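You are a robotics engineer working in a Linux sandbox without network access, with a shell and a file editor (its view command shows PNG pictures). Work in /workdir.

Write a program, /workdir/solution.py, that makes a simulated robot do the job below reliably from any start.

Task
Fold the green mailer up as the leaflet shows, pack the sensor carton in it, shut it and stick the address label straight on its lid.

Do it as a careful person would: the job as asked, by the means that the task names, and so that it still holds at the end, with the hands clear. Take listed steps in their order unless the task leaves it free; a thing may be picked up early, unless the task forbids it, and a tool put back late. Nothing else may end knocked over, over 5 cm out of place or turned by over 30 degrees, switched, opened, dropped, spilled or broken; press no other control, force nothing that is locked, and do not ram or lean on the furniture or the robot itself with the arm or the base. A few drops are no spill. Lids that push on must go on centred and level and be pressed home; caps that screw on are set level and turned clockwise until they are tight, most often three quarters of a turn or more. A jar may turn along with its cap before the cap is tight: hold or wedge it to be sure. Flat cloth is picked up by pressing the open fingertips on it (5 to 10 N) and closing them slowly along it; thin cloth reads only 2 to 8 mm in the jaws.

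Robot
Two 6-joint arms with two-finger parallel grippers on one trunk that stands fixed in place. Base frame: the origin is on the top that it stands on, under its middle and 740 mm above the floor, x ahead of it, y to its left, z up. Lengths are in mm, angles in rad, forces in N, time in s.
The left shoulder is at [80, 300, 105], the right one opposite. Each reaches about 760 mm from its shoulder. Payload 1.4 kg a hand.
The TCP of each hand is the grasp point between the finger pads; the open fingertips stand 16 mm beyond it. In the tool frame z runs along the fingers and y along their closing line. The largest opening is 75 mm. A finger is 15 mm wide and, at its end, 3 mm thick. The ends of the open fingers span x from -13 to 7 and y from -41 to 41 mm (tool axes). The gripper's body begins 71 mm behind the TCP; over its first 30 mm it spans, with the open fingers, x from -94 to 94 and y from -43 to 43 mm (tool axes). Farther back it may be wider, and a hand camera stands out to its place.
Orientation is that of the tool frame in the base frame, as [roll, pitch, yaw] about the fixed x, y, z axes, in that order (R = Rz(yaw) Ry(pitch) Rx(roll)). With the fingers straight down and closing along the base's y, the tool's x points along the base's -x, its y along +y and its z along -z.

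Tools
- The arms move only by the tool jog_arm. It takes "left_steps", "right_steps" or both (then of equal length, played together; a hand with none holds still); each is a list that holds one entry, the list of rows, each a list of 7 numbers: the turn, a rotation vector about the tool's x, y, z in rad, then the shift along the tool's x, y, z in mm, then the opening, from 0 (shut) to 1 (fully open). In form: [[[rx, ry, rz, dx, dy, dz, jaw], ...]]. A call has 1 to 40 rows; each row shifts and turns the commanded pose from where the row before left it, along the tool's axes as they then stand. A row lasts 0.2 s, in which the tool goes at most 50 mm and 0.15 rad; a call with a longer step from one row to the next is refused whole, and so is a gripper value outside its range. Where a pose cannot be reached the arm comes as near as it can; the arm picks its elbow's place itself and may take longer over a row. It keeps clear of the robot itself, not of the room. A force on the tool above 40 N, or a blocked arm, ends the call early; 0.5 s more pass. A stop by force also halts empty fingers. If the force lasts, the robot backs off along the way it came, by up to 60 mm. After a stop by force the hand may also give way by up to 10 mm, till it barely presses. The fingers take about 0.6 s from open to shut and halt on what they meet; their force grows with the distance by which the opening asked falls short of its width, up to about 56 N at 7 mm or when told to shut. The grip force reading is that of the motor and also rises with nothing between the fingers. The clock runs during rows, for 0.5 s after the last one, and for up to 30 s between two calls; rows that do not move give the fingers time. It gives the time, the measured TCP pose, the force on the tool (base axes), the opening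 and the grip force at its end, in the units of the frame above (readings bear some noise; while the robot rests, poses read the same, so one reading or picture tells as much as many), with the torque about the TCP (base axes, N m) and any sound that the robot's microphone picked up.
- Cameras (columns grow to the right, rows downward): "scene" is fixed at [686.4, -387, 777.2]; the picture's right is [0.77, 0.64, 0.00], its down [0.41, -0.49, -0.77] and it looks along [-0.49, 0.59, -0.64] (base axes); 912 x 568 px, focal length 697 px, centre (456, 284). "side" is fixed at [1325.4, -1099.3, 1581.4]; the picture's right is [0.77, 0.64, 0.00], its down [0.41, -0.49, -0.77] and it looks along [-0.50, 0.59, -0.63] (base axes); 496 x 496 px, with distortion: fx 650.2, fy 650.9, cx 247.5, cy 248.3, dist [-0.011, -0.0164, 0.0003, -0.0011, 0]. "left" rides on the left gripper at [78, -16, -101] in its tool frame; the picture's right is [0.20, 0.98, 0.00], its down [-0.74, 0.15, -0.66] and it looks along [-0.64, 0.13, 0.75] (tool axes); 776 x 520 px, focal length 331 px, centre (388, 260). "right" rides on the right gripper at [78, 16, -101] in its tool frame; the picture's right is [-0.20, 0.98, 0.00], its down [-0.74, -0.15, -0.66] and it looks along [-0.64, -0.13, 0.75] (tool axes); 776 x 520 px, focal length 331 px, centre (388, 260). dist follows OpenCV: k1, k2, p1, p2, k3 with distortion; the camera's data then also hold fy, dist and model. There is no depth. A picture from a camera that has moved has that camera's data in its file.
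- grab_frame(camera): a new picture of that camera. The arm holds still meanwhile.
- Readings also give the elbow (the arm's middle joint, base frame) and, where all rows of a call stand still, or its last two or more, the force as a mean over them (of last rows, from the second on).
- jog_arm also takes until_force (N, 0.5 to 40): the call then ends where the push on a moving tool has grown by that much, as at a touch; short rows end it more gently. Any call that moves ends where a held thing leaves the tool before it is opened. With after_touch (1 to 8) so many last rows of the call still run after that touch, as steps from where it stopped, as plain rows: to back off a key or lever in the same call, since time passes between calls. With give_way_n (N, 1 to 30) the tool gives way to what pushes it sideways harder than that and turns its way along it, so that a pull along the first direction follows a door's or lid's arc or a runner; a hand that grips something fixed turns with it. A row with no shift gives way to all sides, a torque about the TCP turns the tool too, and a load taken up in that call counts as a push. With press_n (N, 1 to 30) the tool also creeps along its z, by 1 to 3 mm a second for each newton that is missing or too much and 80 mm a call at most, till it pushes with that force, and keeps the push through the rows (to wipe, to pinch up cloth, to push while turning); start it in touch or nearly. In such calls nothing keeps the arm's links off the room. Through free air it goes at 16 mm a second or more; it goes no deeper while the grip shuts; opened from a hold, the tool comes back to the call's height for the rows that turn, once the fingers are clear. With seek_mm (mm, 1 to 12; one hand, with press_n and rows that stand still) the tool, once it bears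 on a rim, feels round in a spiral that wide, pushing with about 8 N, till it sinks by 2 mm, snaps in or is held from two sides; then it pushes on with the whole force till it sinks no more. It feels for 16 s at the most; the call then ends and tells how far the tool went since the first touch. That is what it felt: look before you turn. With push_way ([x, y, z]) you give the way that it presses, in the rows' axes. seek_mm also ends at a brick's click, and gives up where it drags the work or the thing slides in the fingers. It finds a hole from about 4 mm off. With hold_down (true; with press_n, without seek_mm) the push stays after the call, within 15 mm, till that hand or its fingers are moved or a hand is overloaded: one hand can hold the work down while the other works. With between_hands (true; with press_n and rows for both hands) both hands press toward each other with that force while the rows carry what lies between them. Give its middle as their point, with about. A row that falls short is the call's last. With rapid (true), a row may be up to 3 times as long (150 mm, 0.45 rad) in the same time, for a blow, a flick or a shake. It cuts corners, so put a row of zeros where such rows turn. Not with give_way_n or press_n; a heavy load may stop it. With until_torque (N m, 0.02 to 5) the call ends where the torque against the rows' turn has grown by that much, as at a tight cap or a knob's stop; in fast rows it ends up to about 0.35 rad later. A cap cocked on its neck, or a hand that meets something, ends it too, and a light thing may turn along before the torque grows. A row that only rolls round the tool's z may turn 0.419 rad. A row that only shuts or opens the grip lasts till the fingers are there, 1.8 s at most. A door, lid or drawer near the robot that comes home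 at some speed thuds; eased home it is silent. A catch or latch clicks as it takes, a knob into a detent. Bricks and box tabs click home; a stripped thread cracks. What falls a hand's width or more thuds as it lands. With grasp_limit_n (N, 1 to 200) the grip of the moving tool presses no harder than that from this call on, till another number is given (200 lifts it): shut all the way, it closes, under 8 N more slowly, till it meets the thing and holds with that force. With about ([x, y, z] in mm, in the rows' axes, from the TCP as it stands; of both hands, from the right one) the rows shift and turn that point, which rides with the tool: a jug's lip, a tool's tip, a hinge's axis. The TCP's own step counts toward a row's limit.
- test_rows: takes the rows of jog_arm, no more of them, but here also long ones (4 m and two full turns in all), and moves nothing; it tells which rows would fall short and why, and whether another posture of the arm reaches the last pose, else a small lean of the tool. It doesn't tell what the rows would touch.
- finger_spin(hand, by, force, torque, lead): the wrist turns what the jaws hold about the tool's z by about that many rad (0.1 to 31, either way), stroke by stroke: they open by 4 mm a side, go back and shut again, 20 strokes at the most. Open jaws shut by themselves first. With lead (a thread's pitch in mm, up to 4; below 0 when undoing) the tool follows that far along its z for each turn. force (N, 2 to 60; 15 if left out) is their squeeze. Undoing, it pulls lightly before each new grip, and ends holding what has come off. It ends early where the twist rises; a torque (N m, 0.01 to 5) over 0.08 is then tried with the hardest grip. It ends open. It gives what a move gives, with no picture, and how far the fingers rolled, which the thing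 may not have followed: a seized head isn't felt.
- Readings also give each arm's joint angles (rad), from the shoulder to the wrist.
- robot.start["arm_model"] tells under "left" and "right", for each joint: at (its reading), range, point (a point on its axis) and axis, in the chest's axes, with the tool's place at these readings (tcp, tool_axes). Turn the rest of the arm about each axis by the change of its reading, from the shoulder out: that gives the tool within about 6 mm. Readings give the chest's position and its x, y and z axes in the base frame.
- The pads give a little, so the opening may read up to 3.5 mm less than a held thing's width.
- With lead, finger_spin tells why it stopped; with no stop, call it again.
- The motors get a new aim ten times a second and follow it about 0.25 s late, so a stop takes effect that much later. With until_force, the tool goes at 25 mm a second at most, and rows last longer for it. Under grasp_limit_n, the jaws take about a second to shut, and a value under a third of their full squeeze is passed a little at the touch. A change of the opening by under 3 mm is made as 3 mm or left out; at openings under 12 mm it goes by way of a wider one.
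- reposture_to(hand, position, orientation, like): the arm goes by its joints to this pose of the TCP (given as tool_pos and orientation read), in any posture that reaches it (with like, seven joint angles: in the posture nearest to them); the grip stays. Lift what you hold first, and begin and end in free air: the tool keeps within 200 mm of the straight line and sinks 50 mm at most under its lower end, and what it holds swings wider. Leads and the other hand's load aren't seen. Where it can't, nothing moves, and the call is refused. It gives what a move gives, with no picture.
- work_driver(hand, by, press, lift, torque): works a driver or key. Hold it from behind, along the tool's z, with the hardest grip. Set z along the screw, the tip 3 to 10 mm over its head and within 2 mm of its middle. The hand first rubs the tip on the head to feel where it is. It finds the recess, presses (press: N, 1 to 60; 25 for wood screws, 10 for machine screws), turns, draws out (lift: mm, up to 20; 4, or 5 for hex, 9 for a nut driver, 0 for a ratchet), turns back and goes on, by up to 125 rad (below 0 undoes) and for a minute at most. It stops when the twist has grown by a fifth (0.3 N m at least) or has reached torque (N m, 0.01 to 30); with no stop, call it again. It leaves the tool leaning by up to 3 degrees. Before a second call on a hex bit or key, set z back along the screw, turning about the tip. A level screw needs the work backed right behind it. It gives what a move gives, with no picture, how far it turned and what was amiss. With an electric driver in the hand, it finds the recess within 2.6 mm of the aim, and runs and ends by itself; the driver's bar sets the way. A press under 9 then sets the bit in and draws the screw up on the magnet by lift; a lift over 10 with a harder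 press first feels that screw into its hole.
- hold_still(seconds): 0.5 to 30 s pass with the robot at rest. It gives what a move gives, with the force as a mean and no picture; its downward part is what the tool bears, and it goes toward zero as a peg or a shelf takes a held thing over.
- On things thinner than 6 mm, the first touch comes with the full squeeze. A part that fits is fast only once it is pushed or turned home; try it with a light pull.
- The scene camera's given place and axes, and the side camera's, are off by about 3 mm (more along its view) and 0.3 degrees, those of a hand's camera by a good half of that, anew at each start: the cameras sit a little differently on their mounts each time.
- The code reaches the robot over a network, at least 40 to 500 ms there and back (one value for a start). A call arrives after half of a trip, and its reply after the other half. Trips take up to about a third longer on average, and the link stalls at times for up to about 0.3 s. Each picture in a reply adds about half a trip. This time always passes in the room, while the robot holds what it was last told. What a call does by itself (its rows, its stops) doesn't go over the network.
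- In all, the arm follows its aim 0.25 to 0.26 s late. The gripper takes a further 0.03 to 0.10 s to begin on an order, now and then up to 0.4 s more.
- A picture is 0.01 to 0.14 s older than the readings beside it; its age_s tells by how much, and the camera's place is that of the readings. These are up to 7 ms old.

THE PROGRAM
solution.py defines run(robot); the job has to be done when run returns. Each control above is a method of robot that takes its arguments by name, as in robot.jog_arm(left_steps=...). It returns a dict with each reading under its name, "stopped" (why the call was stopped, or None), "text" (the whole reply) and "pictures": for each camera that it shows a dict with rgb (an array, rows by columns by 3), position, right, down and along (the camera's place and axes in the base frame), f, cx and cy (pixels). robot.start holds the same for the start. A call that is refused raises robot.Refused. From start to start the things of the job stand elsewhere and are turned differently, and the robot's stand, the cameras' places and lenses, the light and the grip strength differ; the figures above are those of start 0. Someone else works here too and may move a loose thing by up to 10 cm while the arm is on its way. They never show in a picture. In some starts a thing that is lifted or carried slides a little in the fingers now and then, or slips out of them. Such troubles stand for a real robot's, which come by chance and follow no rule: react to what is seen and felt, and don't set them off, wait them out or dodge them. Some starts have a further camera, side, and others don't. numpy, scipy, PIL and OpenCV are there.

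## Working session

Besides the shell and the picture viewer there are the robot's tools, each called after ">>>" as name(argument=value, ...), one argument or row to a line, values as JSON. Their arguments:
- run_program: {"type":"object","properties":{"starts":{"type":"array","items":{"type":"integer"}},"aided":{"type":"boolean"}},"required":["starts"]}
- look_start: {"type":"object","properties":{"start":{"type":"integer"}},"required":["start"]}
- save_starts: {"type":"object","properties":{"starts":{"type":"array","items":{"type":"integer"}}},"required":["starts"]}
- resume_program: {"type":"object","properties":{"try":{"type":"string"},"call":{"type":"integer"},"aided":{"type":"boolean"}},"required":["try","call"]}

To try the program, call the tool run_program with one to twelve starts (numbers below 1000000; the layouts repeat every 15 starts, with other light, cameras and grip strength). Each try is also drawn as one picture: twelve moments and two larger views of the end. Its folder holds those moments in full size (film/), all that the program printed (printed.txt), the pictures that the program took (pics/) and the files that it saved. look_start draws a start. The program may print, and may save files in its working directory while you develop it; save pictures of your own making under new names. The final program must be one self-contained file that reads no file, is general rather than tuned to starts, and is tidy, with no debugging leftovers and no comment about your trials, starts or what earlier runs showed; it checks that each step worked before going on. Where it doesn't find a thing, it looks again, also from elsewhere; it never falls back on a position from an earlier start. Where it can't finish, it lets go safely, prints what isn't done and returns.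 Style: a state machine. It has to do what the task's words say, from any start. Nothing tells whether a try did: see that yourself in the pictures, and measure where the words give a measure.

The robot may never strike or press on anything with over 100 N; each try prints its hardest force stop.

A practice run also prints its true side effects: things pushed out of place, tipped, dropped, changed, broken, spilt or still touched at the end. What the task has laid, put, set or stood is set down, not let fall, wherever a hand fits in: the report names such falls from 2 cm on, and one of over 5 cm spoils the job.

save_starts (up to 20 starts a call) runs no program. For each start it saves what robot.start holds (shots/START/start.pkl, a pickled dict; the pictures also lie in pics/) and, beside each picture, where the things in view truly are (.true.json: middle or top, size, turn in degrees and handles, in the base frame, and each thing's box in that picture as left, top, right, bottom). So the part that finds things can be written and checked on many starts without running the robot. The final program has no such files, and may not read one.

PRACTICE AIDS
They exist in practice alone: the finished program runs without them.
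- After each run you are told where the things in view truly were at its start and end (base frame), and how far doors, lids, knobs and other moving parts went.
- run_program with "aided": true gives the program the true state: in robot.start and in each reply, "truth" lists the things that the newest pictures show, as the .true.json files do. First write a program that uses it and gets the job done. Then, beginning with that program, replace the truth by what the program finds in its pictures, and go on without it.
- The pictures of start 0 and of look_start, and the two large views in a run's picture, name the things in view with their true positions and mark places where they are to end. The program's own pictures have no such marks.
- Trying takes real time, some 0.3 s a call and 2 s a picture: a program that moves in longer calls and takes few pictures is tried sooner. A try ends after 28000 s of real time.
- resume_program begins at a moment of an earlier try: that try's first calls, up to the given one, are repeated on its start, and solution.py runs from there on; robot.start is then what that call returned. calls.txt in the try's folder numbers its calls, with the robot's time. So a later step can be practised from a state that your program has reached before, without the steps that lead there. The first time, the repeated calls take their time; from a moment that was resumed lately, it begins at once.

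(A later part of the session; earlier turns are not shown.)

```bash
cd /workdir; ls; wc -l src/* dev/*.py; cat src/a_geom.py
```

```text
dev
pics
runs
shots
solution.py
src
start0
v
      0 src/__pycache__
    331 src/a_geom.py
    315 src/b_vision.py
    294 src/c_motion.py
    518 src/d_fold.py
     39 dev/cal.py
     16 dev/des.py
     34 dev/dj.py
     30 dev/dry.py
     17 dev/exp.py
     57 dev/flat.py
     60 dev/h.py
     16 dev/hand.py
    127 dev/lib.py
     19 dev/mont.py
     66 dev/prim.py
     12 dev/t1.py
      4 dev/t10.py
     16 dev/t11.py
      7 dev/t12.py
     48 dev/t2.py
      8 dev/t3.py
     15 dev/t4.py
      7 dev/t5.py
     21 dev/t6.py
      9 dev/t7.py
     13 dev/t8.py
     14 dev/t9.py
     33 dev/tv.py
     16 dev/tv2.py
   2162 total
import cv2
import numpy as np
from scipy.ndimage import map_coordinates
from scipy.spatial import ConvexHull, cKDTree
from scipy.spatial.transform import Rotation

LEFT, RIGHT = "left", "right"
HANDS = (LEFT, RIGHT)
X, Y, Z = np.eye(3)


# ---------------------------------------------------------------- geometry

def vec(*v):
    return np.array(v, float)


def unit(v):
    return np.asarray(v, float) / np.linalg.norm(v)


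def sin(degrees):
    return np.sin(np.radians(degrees))


def cos(degrees):
    return np.cos(np.radians(degrees))


def cross(a, b):
    return vec(a[1] * b[2] - a[2] * b[1], a[2] * b[0] - a[0] * b[2], a[0] * b[1] - a[1] * b[0])


def rotv(v):
    return cv2.Rodrigues(np.asarray(v, float))[0]


def logv(R):
    return Rotation.from_matrix(R).as_rotvec()


def rot(axis, degrees):
    return rotv(np.asarray(axis, float) * np.radians(degrees))


def frame(p=(0, 0, 0), R=np.eye(3), blank=np.eye(4)):
    T = blank.copy()
    T[:3, :3], T[:3, 3] = R, p
    return T


def inv(T):
    return frame(-T[:3, :3].T @ T[:3, 3], T[:3, :3].T)


def apply(T, points):
    return np.asarray(points, float) @ T[:3, :3].T + T[:3, 3]


def turn_about(point, axis, degrees):
    R = rot(axis, degrees)
    return frame(point - R @ point, R)


def blend(A, B, t):
    R = A[:3, :3] @ rotv(t * logv(A[:3, :3].T @ B[:3, :3]))
    return frame(A[:3, 3] * (1 - t) + B[:3, 3] * t, R)


def orthonormal(M):
    u, _, vt = np.linalg.svd(M)
    return u @ vt


def attitude(along, camera_side):
    """Tool axes with the fingers pointing `along` and the camera toward `camera_side`."""
    z = unit(along)
    x = unit(camera_side - z * (z @ camera_side))
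    return np.array([x, cross(z, x), z]).T


def aimed(heading, pitch, roll):
    """Tool axes with the fingers toward `heading`, `pitch` under the level; the camera is on top at roll 0."""
    return rot(Z, heading) @ rot(Y, 90 + pitch) @ rot(Z, 180 + roll)


def placed(point, R, tool_point):
    """The tool pose with axes R that puts `tool_point` (tool frame) at `point`."""
    return frame(np.asarray(point, float) - R @ np.asarray(tool_point, float), R)


def cuboid(xs, ys, zs):
    return np.array([(x, y, z) for x in xs for y in ys for z in zs], float)


# ---------------------------------------------------------------- the arms

JOINTS = [0, 1, 3, 4, 5, 6]
SERVO_STIFFNESS = vec(80, 80, 80, 10, 10, 10)  # N m / rad
TIP = vec(-3, 0, 16)                           # middle of the fingertips, tool frame
BALL = np.array([unit(p) for p in cuboid((-1, 0, 1), (-1, 0, 1), (-1, 0, 1)) if p.any()])


class Arm:
    """Kinematics of one arm, in terms of its readings."""

    def __init__(self, start, hand):
        model, chest = start["arm_model"][hand], vec(*start["chest position"])
        self.home = np.array(model["at"])[JOINTS]
        self.limits = np.array(model["range"])[JOINTS]
        self.points = np.array(model["point"])[JOINTS] + chest
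        self.axes = np.array([unit(a) for a in np.array(model["axis"])[JOINTS]])
        self.tool = frame(model["tcp"] + chest, orthonormal(np.array(model["tool_axes"]).T))
        self.camera_y = -18 if hand == LEFT else 18
        self.parts = {}
        self.limits[1, 0] = -0.9    # the upper arm doesn't lean far back
        self.limits[2] = 0.35, 2.8  # the elbow is neither straight nor folded onto the arm
        wrist = self.points[5] + self.axes[5] * ((self.points[4] - self.points[5]) @ self.axes[5])
        self.wrist = apply(inv(self.tool), wrist)
        self.radial, self.across = np.cross(self.axes[1], Z), np.cross(self.axes[5], self.axes[4])
        self.plane = [self.flat(point) for point in (*self.points[1:4], wrist)]

    def chain(self, q):
        """The tool pose, and a point on and the direction of each joint's axis."""
        T, points, axes = np.eye(4), [], []
        for p, a, d in zip(self.points, self.axes, q - self.home):
            points.append(apply(T, p))
            axes.append(T[:3, :3] @ a)
            R = rotv(a * d)
            T = T @ frame(p - R @ p, R)
        return T @ self.tool, np.array(points), np.array(axes)

    def pose(self, q):
        return self.chain(q)[0]

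    def jacobian(self, q):
        T, points, axes = self.chain(q)
        return T, np.vstack([np.cross(axes, T[:3, 3] - points).T, axes.T])

    def flat(self, point):
        """A place in the arm's plane at its home readings, as reach + 1j * height."""
        return (point - self.points[0]) @ self.radial + 1j * point[2]

    def solve(self, T):
        """The joint angles for pose T, stops aside; None if it is too far."""
        wrist = apply(T, self.wrist) - self.points[0]
        swing = np.angle((wrist[0] + 1j * wrist[1]) / (self.radial[0] + 1j * self.radial[1]))
        R = rotv(-swing * Z) @ T[:3, :3] @ self.tool[:3, :3].T
        now, home = R @ self.axes[5], self.axes[5]
        yaw = np.arcsin(home @ self.axes[1]) - np.arcsin(np.clip(now @ self.axes[1], -1, 1))
        yaw *= np.sign(self.across @ self.axes[1])
        pitch = -np.angle((now @ self.radial + 1j * now[2]) / (home @ self.radial + 1j * home[2]))
        shoulder, elbow, knuckle, rest = self.plane
        goal = (np.hypot(*wrist[:2]) + 1j * (wrist[2] + self.points[0][2])
                - (rest - knuckle) * np.exp(-1j * pitch) - shoulder)
        upper, fore = elbow - shoulder, knuckle - elbow
        cosine = (abs(goal) ** 2 + abs(upper) ** 2 - abs(fore) ** 2) / (2 * abs(goal) * abs(upper))
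        if abs(cosine) > 1:
            return None
        raised = goal / abs(goal) * abs(upper) * np.exp(1j * np.arccos(cosine))
        first, second = -np.angle(raised / upper), -np.angle((goal - raised) / fore)
        rolled = (rotv(pitch * self.axes[1]) @ rotv(yaw * self.axes[4])).T @ R @ self.axes[4]
        roll = np.arctan2(rolled @ self.across, rolled @ self.axes[4])
        turns = vec(swing * self.axes[0][2], first, second - first, pitch - second, yaw, roll)
        middle = self.limits.mean(1)
        return middle + (self.home + turns - middle + np.pi) % (2 * np.pi) - np.pi

    def margin(self, q):
        """The least distance of the joints from their stops."""
        return -np.inf if q is None else np.minimum(q - self.limits[:, 0], self.limits[:, 1] - q).min()

    def weight_torques(self, q):
        """Rough torques (N m) that the arm's own weight puts on its joints."""
        T, P, axes = self.chain(q)
        places = np.array([(P[1] + P[2]) / 2, (P[2] + P[3]) / 2, P[3], P[4], P[5], apply(T, (-44, 0, -90))])
        masses, borne_by = vec(1.4, 1.0, 0.4, 0.4, 0.4, 0.7), vec(1, 2, 3, 3, 4, 5)
        borne = masses * (borne_by >= np.arange(6)[:, None])
        levers = borne @ places - borne.sum(1)[:, None] * P
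        return 9.8e-3 * (levers[:, 0] * axes[:, 1] - levers[:, 1] * axes[:, 0])

    def hand_parts(self, gap):
        """The convex bodies (tool frame) that cover the two fingers, the rail, the motor and the camera."""
        gap = round(gap)
        if gap not in self.parts:
            tip = np.array([(4, 0, 16), (-9, 0, 16), (4, 3, 16), (-9, 3, 16), (5, 0, -17), (-40, 0, -17),
                            (5, 8, -17), (-40, 8, -17)], float) + (0, gap / 2, 0)
            root = np.array([(5, 0, -17), (-40, 0, -17), (5, 8, -17), (-40, 8, -17), (5, -2, -52), (5, 27, -42),
                             (-108, -2, -52), (-108, 34, -44)], float) + (0, gap / 2, 0)
            half, mirror = max(56, gap / 2 + 45), (1, -1, 1)
            self.parts[gap] = [Body(points) for points in (
                tip, tip * mirror, root, root * mirror, cuboid((-100, 5), (-half, half), (-82, -50)),
                cuboid((-76, -16), (-30, 30), (-215, -82)), cuboid((-16, 80), (-24, 24), (-124, -108)),
                BALL * 22 + (86, self.camera_y, -111))]
        return self.parts[gap]

    def links(self, joint_points):
        """The foot and the links as capsules: two ends and a radius each."""
        P = joint_points
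        return [(P[0] * (1, 1, 0) + 30 * Z, P[1], 52), (P[1], P[2], 48), (P[2], P[3], 68), (P[3], P[5], 48)]


class Body:
    """A convex body."""

    def __init__(self, points):
        hull = ConvexHull(points)
        self.corners, self.planes = points[hull.vertices], np.unique(hull.equations.round(4), axis=0)
        pairs = self.corners[:, None], self.corners[None]
        spots = np.vstack([(pairs[0] * t + pairs[1] * (1 - t)).reshape(-1, 3) for t in (0, 0.2, 0.4)])
        self.cloud = np.vstack([self.corners, spots[np.unique((spots / 16).round(), axis=0, return_index=True)[1]]])

    def distance(self, points):
        return (points @ self.planes[:, :3].T + self.planes[:, 3]).max(1).min()


def capsule_distance(points, a, b, radius):
    along = np.clip((points - a) @ (b - a) / ((b - a) @ (b - a)), 0, 1)
    return np.linalg.norm(points - a - along[:, None] * (b - a), axis=1).min() - radius


# ---------------------------------------------------------------- the mailer
# Mailer frame: origin on the table under the middle of the base, x toward the front wall, z up.
# Sides are named by the sign of y.

CARD = 3.0
HALF_DEPTH, HALF_WIDTH = 56.5, 88.0
WALL = 58.0
SIDES = (1, -1)


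class Panel:
    """One stiff panel of the blank; it folds upward about its crease."""

    def __init__(self, parent, crease, outward, corners, cut):
        self.parent = parent
        self.crease = vec(*crease, CARD / 2)
        self.outward = vec(*outward, 0)
        self.axis = np.cross(self.outward, Z)
        self.corners = np.array(corners, float)
        self.length = ((self.corners - crease) @ outward).max()
        self.stiffness = 0.031 * np.ptp(self.corners @ self.axis[:2])  # N mm / degree
        middle = self.corners.mean(0)
        self.spots, self.normals = np.zeros((0, 3)), np.zeros((0, 3))
        for line in cut:
            line = np.array(line, float)
            for a, b in zip(line, line[1:]):
                count = int(np.linalg.norm(b - a) / 4)
                along = unit(b - a)
                normal = vec(along[1], -along[0], 0)
                normal *= np.sign(normal[:2] @ (a - middle))
                spots = a + (b - a) * ((np.arange(count) + 0.5) / max(count, 1))[:, None]
                self.spots = np.vstack([self.spots, np.c_[spots, np.zeros(count)]])
                self.normals = np.vstack([self.normals, np.tile(normal, (count, 1))])
        hull = cv2.convexHull(self.corners.astype(np.float32))[:, 0].astype(float)
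        edges = np.roll(hull, -1, 0) - hull
        inward = np.c_[-edges[:, 1], edges[:, 0]] / np.linalg.norm(edges, axis=1)[:, None]
        self.fence = inward, (inward * hull).sum(1)
        low, high = hull.min(0), hull.max(0)
        grid = cuboid(np.arange(low[0], high[0], 12), np.arange(low[1], high[1], 12), [0])[:, :2]
        rim = [a + e * t for a, e in zip(hull, edges) for t in np.arange(0, 1, 7 / np.linalg.norm(e))]
        cloud = np.vstack([grid[self.depth_inside(grid) > 4], rim])
        self.cloud = np.c_[cloud, np.full(len(cloud), CARD / 2)]

    def depth_inside(self, xy):
        return (xy @ self.fence[0].T - self.fence[1]).min(-1)


def make_panels():
    def both(half):
        return half + [(u, -v) for u, v in half[::-1]]

    def each(*lines):
        return [[(u, s * v) for u, v in line] for line in lines for s in SIDES]

    tuck = [(-225, 73.3), (-258, 72.6), (-267.4, 69.2), (-273.2, 63), (-276.5, 55)]
    panels = {
        "base": Panel(None, (0, 0), (1, 0), both([(-56.5, 88), (56.5, 88)]),
                      each([(19, 80.0), (41, 80.0)], [(-19, 80.0), (-41, 80.0)])),
        "front": Panel("base", (56.5, 0), (1, 0), both([(56.5, 85), (114.5, 85)]),
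                       each([(114.5, 12), (114.5, 84)])),
        "back": Panel("base", (-56.5, 0), (-1, 0), both([(-56.5, 85), (-115, 85)]), []),
        "lid": Panel("back", (-115, 0), (-1, 0), both([(-115, 77), (-225, 77)]), []),
        "tuck": Panel("lid", (-225, 0), (-1, 0), both(tuck), [both(tuck)]),
    }
    for s in SIDES:
        def side(points):
            return [(u, s * v) for u, v in points]

        for wall, f in (("front", 1), ("back", -1)):
            ear = side([(f * u, v) for u, v in
                        [(112.5, 85), (111, 113), (97, 138), (63.5, 138), (60.5, 135), (60, 85)]])
            panels[wall + " ear", s] = Panel(wall, (0, s * 85), (0, s), ear, [ear])
        outer = side([(58.2, 88), (58.2, 146.4), (-58.2, 146.4), (-58.2, 88)])
        panels["outer", s] = Panel("base", (0, s * 88), (0, s), outer, [outer[:2], outer[2:]])
        panels["top", s] = Panel(("outer", s), (0, s * 146.4), (0, s),
                                 side([(54, 146.4), (54, 153), (-54, 153), (-54, 146.4)]), [])
        inner = side([(54, 153), (51.1, 209.6), (-51.1, 209.6), (-54, 153)])
        panels["inner", s] = Panel(("top", s), (0, s * 153), (0, s), inner,
                                   [side([(54, 153), (51.1, 209.6), (41, 209.6)]), side([(19, 209.6), (-19, 209.6)]),
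                                    side([(-41, 209.6), (-51.1, 209.6), (-54, 153)])])
        wing = side([(-218.3, 77), (-201.3, 126.7), (-164, 126.7), (-155, 121.5), (-142.6, 113), (-128.8, 101),
                     (-118.6, 85.3), (-117, 77)])
        panels["wing", s] = Panel("lid", (0, s * 77), (0, s), wing, [wing[:-1]])
    return panels


PANELS = make_panels()
CREASES = list(PANELS)[1:]


def panel_frames(base, angles):
    """For each panel the motion that takes it from the flat blank to where it is."""
    frames = {"base": base}
    for name in CREASES:
        panel = PANELS[name]
        frames[name] = frames[panel.parent] @ turn_about(panel.crease, panel.axis, angles[name])
    return frames


def panels_hit(frames, eye, points):
    """For each panel, how far along the rays from `eye` (1 = at `points`) it is met; inf for a miss."""
    hits = {}
    for name, T in frames.items():
        back = inv(T)
        start, ends = apply(back, eye), apply(back, points)
        face = CARD if start[2] > CARD / 2 else 0.0
        rays = ends - start
        t = (face - start[2]) / np.where(np.abs(rays[:, 2]) < 1e-9, 1e-9, rays[:, 2])
        inside = PANELS[name].depth_inside(start[:2] + rays[:, :2] * t[:, None]) > 0
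        hits[name] = np.where(inside & (t > 0), t, np.inf)
    return hitswc: src/__pycache__: Is a directory
```

```bash
cd /workdir; cat src/c_motion.py
```

```text
from b_vision import *
from itertools import islice, product


# ---------------------------------------------------------------- moving

class Failed(Exception):
    """A step did not work."""


class Step:
    """A true pose of the tool, its opening, and what it is to exert there (N at `point`, N mm).

    For planning it also tells how the mailer will then stand and which panels may be touched.
    """

    def __init__(self, pose, gap=0.0, force=(0, 0, 0), point=TIP, torque=(0, 0, 0), frames=None, touch=()):
        self.pose, self.gap, self.frames, self.touch = pose, gap, frames, touch
        self.force, self.point, self.torque = force, point, torque

    def wrench(self):
        return np.r_[self.force, cross(self.pose[:3, :3] @ self.point, self.force) + self.torque]


class Obstacles:
    """What one arm has to keep clear of."""

    def __init__(self, cell, hand, frames=None, other=None, skip=()):
        self.cell, self.hand, self.arm = cell, hand, cell.arms[hand]
        frames = cell.tracker.frames() if frames is None else frames
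        clouds = [apply(frames[name], panel.cloud) for name, panel in PANELS.items() if name not in skip]
        clouds += [cloud for name, cloud in cell.things.items() if name not in skip]
        self.cloud = np.vstack(clouds)
        name = opposite(hand)
        q, gap = other or (cell.where(name) if name in cell.holding else (cell.parking[name], 0))
        tool, points, _ = cell.tracker.true_chain(name, q)
        self.capsules = MAST + cell.arms[name].links(points)
        self.other_hand = apply(tool, np.vstack([part.cloud for part in cell.arms[name].hand_parts(gap)]))

    def over_table(self, points):
        return np.maximum(points[..., 2], points[..., 0] - self.cell.table_edge - 5).min()

    def clearances(self, q, gap):
        """Room (mm) of the fingertips to the things, of the rest of the arm to them, and to the robot."""
        tool, points, axes = self.cell.tracker.true_chain(self.hand, q)
        parts, links = self.arm.hand_parts(gap), self.arm.links(points)
        local = apply(inv(tool), self.cloud)
        local = np.vstack([local[np.abs(local + 90 * Z).max(1) < 170], 999 * Z])
        rooms = [min(part.distance(local) - CARD / 2, self.over_table(apply(tool, part.cloud))) for part in parts]
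        rooms += [min(capsule_distance(self.cloud, *link), self.over_table(link[1]) - link[2]) for link in links[1:]]
        corners = apply(tool, np.vstack([part.corners for part in parts[2:]]))
        spine = np.vstack([a + (b - a) * np.linspace(0, 1, 7)[:, None] for a, b, _ in links[2:]])
        local = apply(inv(tool), self.other_hand)
        robot = [part.distance(local) for part in parts]
        robot += [capsule_distance(self.other_hand, *link) for link in links[2:]]
        robot += [capsule_distance(corners, *capsule) for capsule in self.capsules + links[:2]]
        robot += [capsule_distance(spine, *capsule) - 50 for capsule in self.capsules]
        robot.append((points[5] - points[0]) @ cross(axes[1], Z) - 60)
        return min(rooms[:2]), min(rooms[2:]), min(robot)

    def room(self, q, gap):
        tips, rest, robot = self.clearances(q, gap)
        return min(tips, rest, robot - 5)

    def route(self, start, goal, gap, wanted=18.0):
        """Joint waypoints from start to goal that keep clear, by growing a tree from each end."""
        reach = vec(400, 400, 350, 220, 220, 110)
        ends = [(q, min(wanted, self.room(q, gap) - 1)) for q in (start, goal)]

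        def length(a, b):
            return np.linalg.norm((a - b) * reach, axis=-1)

        def clear_up_to(a, b):
            last, count = a, int(length(a, b) / 14) + 1
            for q in a + (b - a) * (np.arange(1, count + 1) / count)[:, None]:
                need = min([wanted] + [least + 0.12 * length(q, end) for end, least in ends])
                if self.room(q, gap) < need:
                    return last, False
                last = q
            return b, True

        def shortened(way):
            result, at = [], 0
            while at < len(way) - 1:
                at = next((i for i in range(len(way) - 1, at + 1, -1) if clear_up_to(way[at], way[i])[1]), at + 1)
                result.append(way[at])
            return result

        def drawn_back(q):
            pose = self.arm.pose(q)
            shifts = [-pose[:3, 2] * 45, 45 * Z, 80 * Z - pose[:3, 2] * 40, -pose[:3, 2] * 110]
            ends = [self.arm.solve(frame(shift) @ pose) for shift in shifts]
            return [[q]] + [[q, end] for end in ends if self.arm.margin(end) > 0.03 and clear_up_to(q, end)[1]]

        if clear_up_to(start, goal)[1]:
            return [goal]
        trees = [drawn_back(start), drawn_back(goal)]
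        for first, second in sorted(product(*trees), key=lambda pair: len(pair[0] + pair[1])):
            if clear_up_to(first[-1], second[-1])[1]:
                return shortened(first + second[::-1])
        random = np.random.default_rng(0)
        low, high = (self.arm.limits + (0.08, -0.08)).T
        for attempt in range(250):
            centre = start + (goal - start) * random.random()
            aim = np.clip(centre + random.standard_normal(6) * (50 + attempt) / reach, low, high)
            ways = []
            for tree in trees if attempt % 2 else trees[::-1]:
                way = tree[length(np.array([way[-1] for way in tree]), aim).argmin()]
                aim, arrived = clear_up_to(way[-1], aim)
                if aim is way[-1]:
                    break
                tree.append(way + [aim])
                ways.append(tree[-1])
            if len(ways) == 2 and arrived:
                first, second = ways if attempt % 2 else ways[::-1]
                return shortened(first + second[-2::-1])
        if wanted > 5:
            return self.route(start, goal, gap, wanted / 2.2)
        raise Failed("found no free way for the %s arm" % self.hand)


def opposite(hand):
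    return RIGHT if hand == LEFT else LEFT


PARKING = {hand: frame((290, y, 160), attitude(vec(0.3, 0, -1), vec(-1, y / 400, 0)))
           for hand, y in ((LEFT, 410), (RIGHT, -410))}


class Cell:
    """The robot, moved by true poses, and what is known of the things around it."""

    def __init__(self, robot):
        self.robot, self.readings = robot, robot.start
        self.arms = {hand: Arm(robot.start, hand) for hand in HANDS}
        self.tracker = Tracker(self.arms)
        self.aim = {hand: read_pose(robot.start, hand) for hand in HANDS}
        self.opening = {hand: self.gap(hand) for hand in HANDS}
        self.things, self.table_edge, self.holding = {}, np.inf, {}
        self.parking = {hand: self.arms[hand].solve(PARKING[hand]) for hand in HANDS}

    def joints(self, hand):
        return read_joints(self.readings, hand)

    def pose(self, hand):
        return self.tracker.true_pose(self.readings, hand)

    def gap(self, hand):
        return self.readings[hand + "_finger_gap"]

    def view(self, camera):
        view = View(camera, self.robot.grab_frame(camera=camera)["pictures"][camera], self.readings)
        self.tracker.locate(view)
        return view

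    def where(self, hand):
        return self.joints(hand), self.gap(hand)

    def planned_joints(self, hand, step):
        q = self.arms[hand].solve(step.pose)
        return None if q is None else q - self.tracker[hand, "zero"]

    def rate(self, hand, steps, floor=0.0):
        """The least room (about mm) that these steps leave, to things, to the robot and to the joints' stops."""
        checked, worst = [], np.inf
        for step in steps:
            q = self.planned_joints(hand, step)
            worst = min(worst, np.degrees(self.arms[hand].margin(q)) - 3)
            if worst < floor:
                return -np.inf
            checked.append((q, step))
        for q, step in checked[::-2] + checked[-2::-2]:
            tips, rest, robot = Obstacles(self, hand, step.frames, skip=step.touch).clearances(q, step.gap)
            worst = min(worst, rest + 2, robot - 5)
            if worst < floor:
                return -np.inf
        return worst

    def ranked(self, steps_of, options, count=1, ample=14.0):
        """The best few of options (bonus, hand, details), by the room that `steps_of(*details)` leave plus bonus."""
        found = []
        for bonus, hand, details in sorted(options, key=lambda option: -option[0]):
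            bar = found[-1][0] if len(found) == count else -np.inf
            if ample + bonus > bar:
                score = bonus + min(ample, self.rate(hand, steps_of(*details), max(0.0, bar - bonus)))
                if score > bar:
                    found = sorted(found + [(score, hand, details)], key=lambda plan: -plan[0])[:count]
        return found

    def choose(self, what, steps_of, options):
        for _, hand, details in self.ranked(steps_of, options):
            return hand, details
        raise Failed("found no room to " + what)

    def aims(self, hand, steps):
        """The poses to command for these steps: soft joints need a lead to exert a force."""
        arm, result = self.arms[hand], []
        for step in steps:
            q = self.tracker.joints_for(hand, step.pose)
            if q is None:
                raise Failed("the %s arm can't reach a pose" % hand)
            lead = arm.jacobian(q)[1].T @ step.wrench() / 1000 / SERVO_STIFFNESS
            result.append((arm.pose(np.clip(q + lead, *(arm.limits + (0.01, -0.01)).T)), step.gap))
        return result

    def play(self, aims, pace, turn=0.14, **options):
        """Run through the aims of one hand or both, by at most `pace` mm a row. False if it was stopped."""
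        rows, last = {hand: [] for hand in aims}, {hand: (self.aim[hand], self.opening[hand]) for hand in aims}
        for index in range(max(map(len, aims.values()))):
            goals = {hand: way[min(index, len(way) - 1)] for hand, way in aims.items()}
            moves = [inv(last[hand][0]) @ goal[0] for hand, goal in goals.items()]
            count = int(max(max(np.linalg.norm(M[:3, 3]) / pace, np.linalg.norm(logv(M[:3, :3])) / turn)
                            for M in moves)) + 1
            for hand, (pose, gap) in goals.items():
                before = last[hand][1] if min(last[hand][1], gap) > 12 else gap
                rows[hand] += [(blend(last[hand][0], pose, t), before * (1 - t) + gap * t)
                               for t in np.arange(1, count + 1) / count]
            last = goals
        for first in range(0, len(rows[hand]), 40):
            call = {}
            for hand in aims:
                call[hand + "_steps"] = [[]]
                for pose, gap in rows[hand][first:first + 40]:
                    move = inv(self.aim[hand]) @ pose
                    row = np.r_[logv(move[:3, :3]), move[:3, 3], np.clip(gap / 75, 0, 1)]
                    call[hand + "_steps"][0].append(row.tolist())
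                    self.aim[hand], self.opening[hand] = pose, gap
            self.readings = self.robot.jog_arm(**call, **options)
            if self.readings["stopped"]:
                for hand in aims:
                    self.aim[hand] = read_pose(self.readings, hand)
                return False
        return True

    def move(self, hand, steps, pace=15, **options):
        return self.play({hand: self.aims(hand, steps)}, pace, **options)

    def trim(self, hand, step, axes=np.eye(3), times=2):
        """Correct the command by what the fingertips still miss of a step, along the given axes."""
        for _ in range(times):
            miss = axes.T @ axes @ (apply(step.pose, TIP) - apply(self.pose(hand), TIP))
            if np.linalg.norm(miss) < 1.2:
                break
            miss *= min(1, 15 / np.linalg.norm(miss))
            self.play({hand: [(frame(miss) @ self.aim[hand], self.opening[hand])]}, 10)

    def bear(self, hand, force):
        """Make the fingertips exert a further force where they are."""
        arm = self.arms[hand]
        q = arm.solve(self.aim[hand])
        lead = arm.jacobian(q)[1].T @ Step(self.aim[hand], force=force).wrench() / 1000 / SERVO_STIFFNESS
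        self.play({hand: [(arm.pose(q + lead), self.opening[hand])]}, 10)

    def hold_down(self, hand, force, gap):
        """Press down until released; the fingers then open to `gap`."""
        self.holding[hand] = self.aim[hand], gap
        self.bear(hand, -force * Z)

    def release(self):
        while self.holding:
            hand, (unloaded, gap) = self.holding.popitem()
            self.play({hand: [(unloaded, self.opening[hand])]}, 10)
            self.draw_off(hand, gap, 45)

    def draw_off(self, hand, gap, distance):
        """Open the fingers where they are and draw them back."""
        self.opening[hand], aim = gap, self.aim[hand]
        self.play({hand: [(aim, gap)] * 3 + [(aim @ frame(-distance * Z), gap)]}, 15)

    def set_gap(self, hand, gap, **options):
        self.opening[hand] = gap
        return self.play({hand: [(self.aim[hand], gap)]}, 1, **options)

    def travel(self, hand, pose, gap=0.0):
        """Go through free air to a pose."""
        arm, start = self.arms[hand], self.joints(hand)
        goal = self.tracker.joints_for(hand, pose)
        if goal is None:
            raise Failed("the %s arm can't reach a pose" % hand)
        obstacles = Obstacles(self, hand, other=self.where(opposite(hand)))
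        way = [start] + obstacles.route(start, goal, max(gap, self.gap(hand)))
        aims = []
        for a, b in zip(way, way[1:]):
            count = int(np.abs((b - a) * (1.2, 1.2, 1, 1, 1, 1)).max() / 0.11) + 1
            aims += [(arm.pose(a + (b - a) * t), gap) for t in np.arange(1, count + 1) / count]
        if not self.play({hand: aims}, 48, 0.148):
            raise Failed("the %s arm met something on its way" % hand)

    def park(self, hand):
        if hand not in self.holding and np.abs(self.joints(hand) - self.parking[hand]).max() > 0.15:
            self.travel(hand, PARKING[hand])

    def wait(self, seconds):
        self.readings = self.robot.hold_still(seconds=max(0.5, seconds))
```

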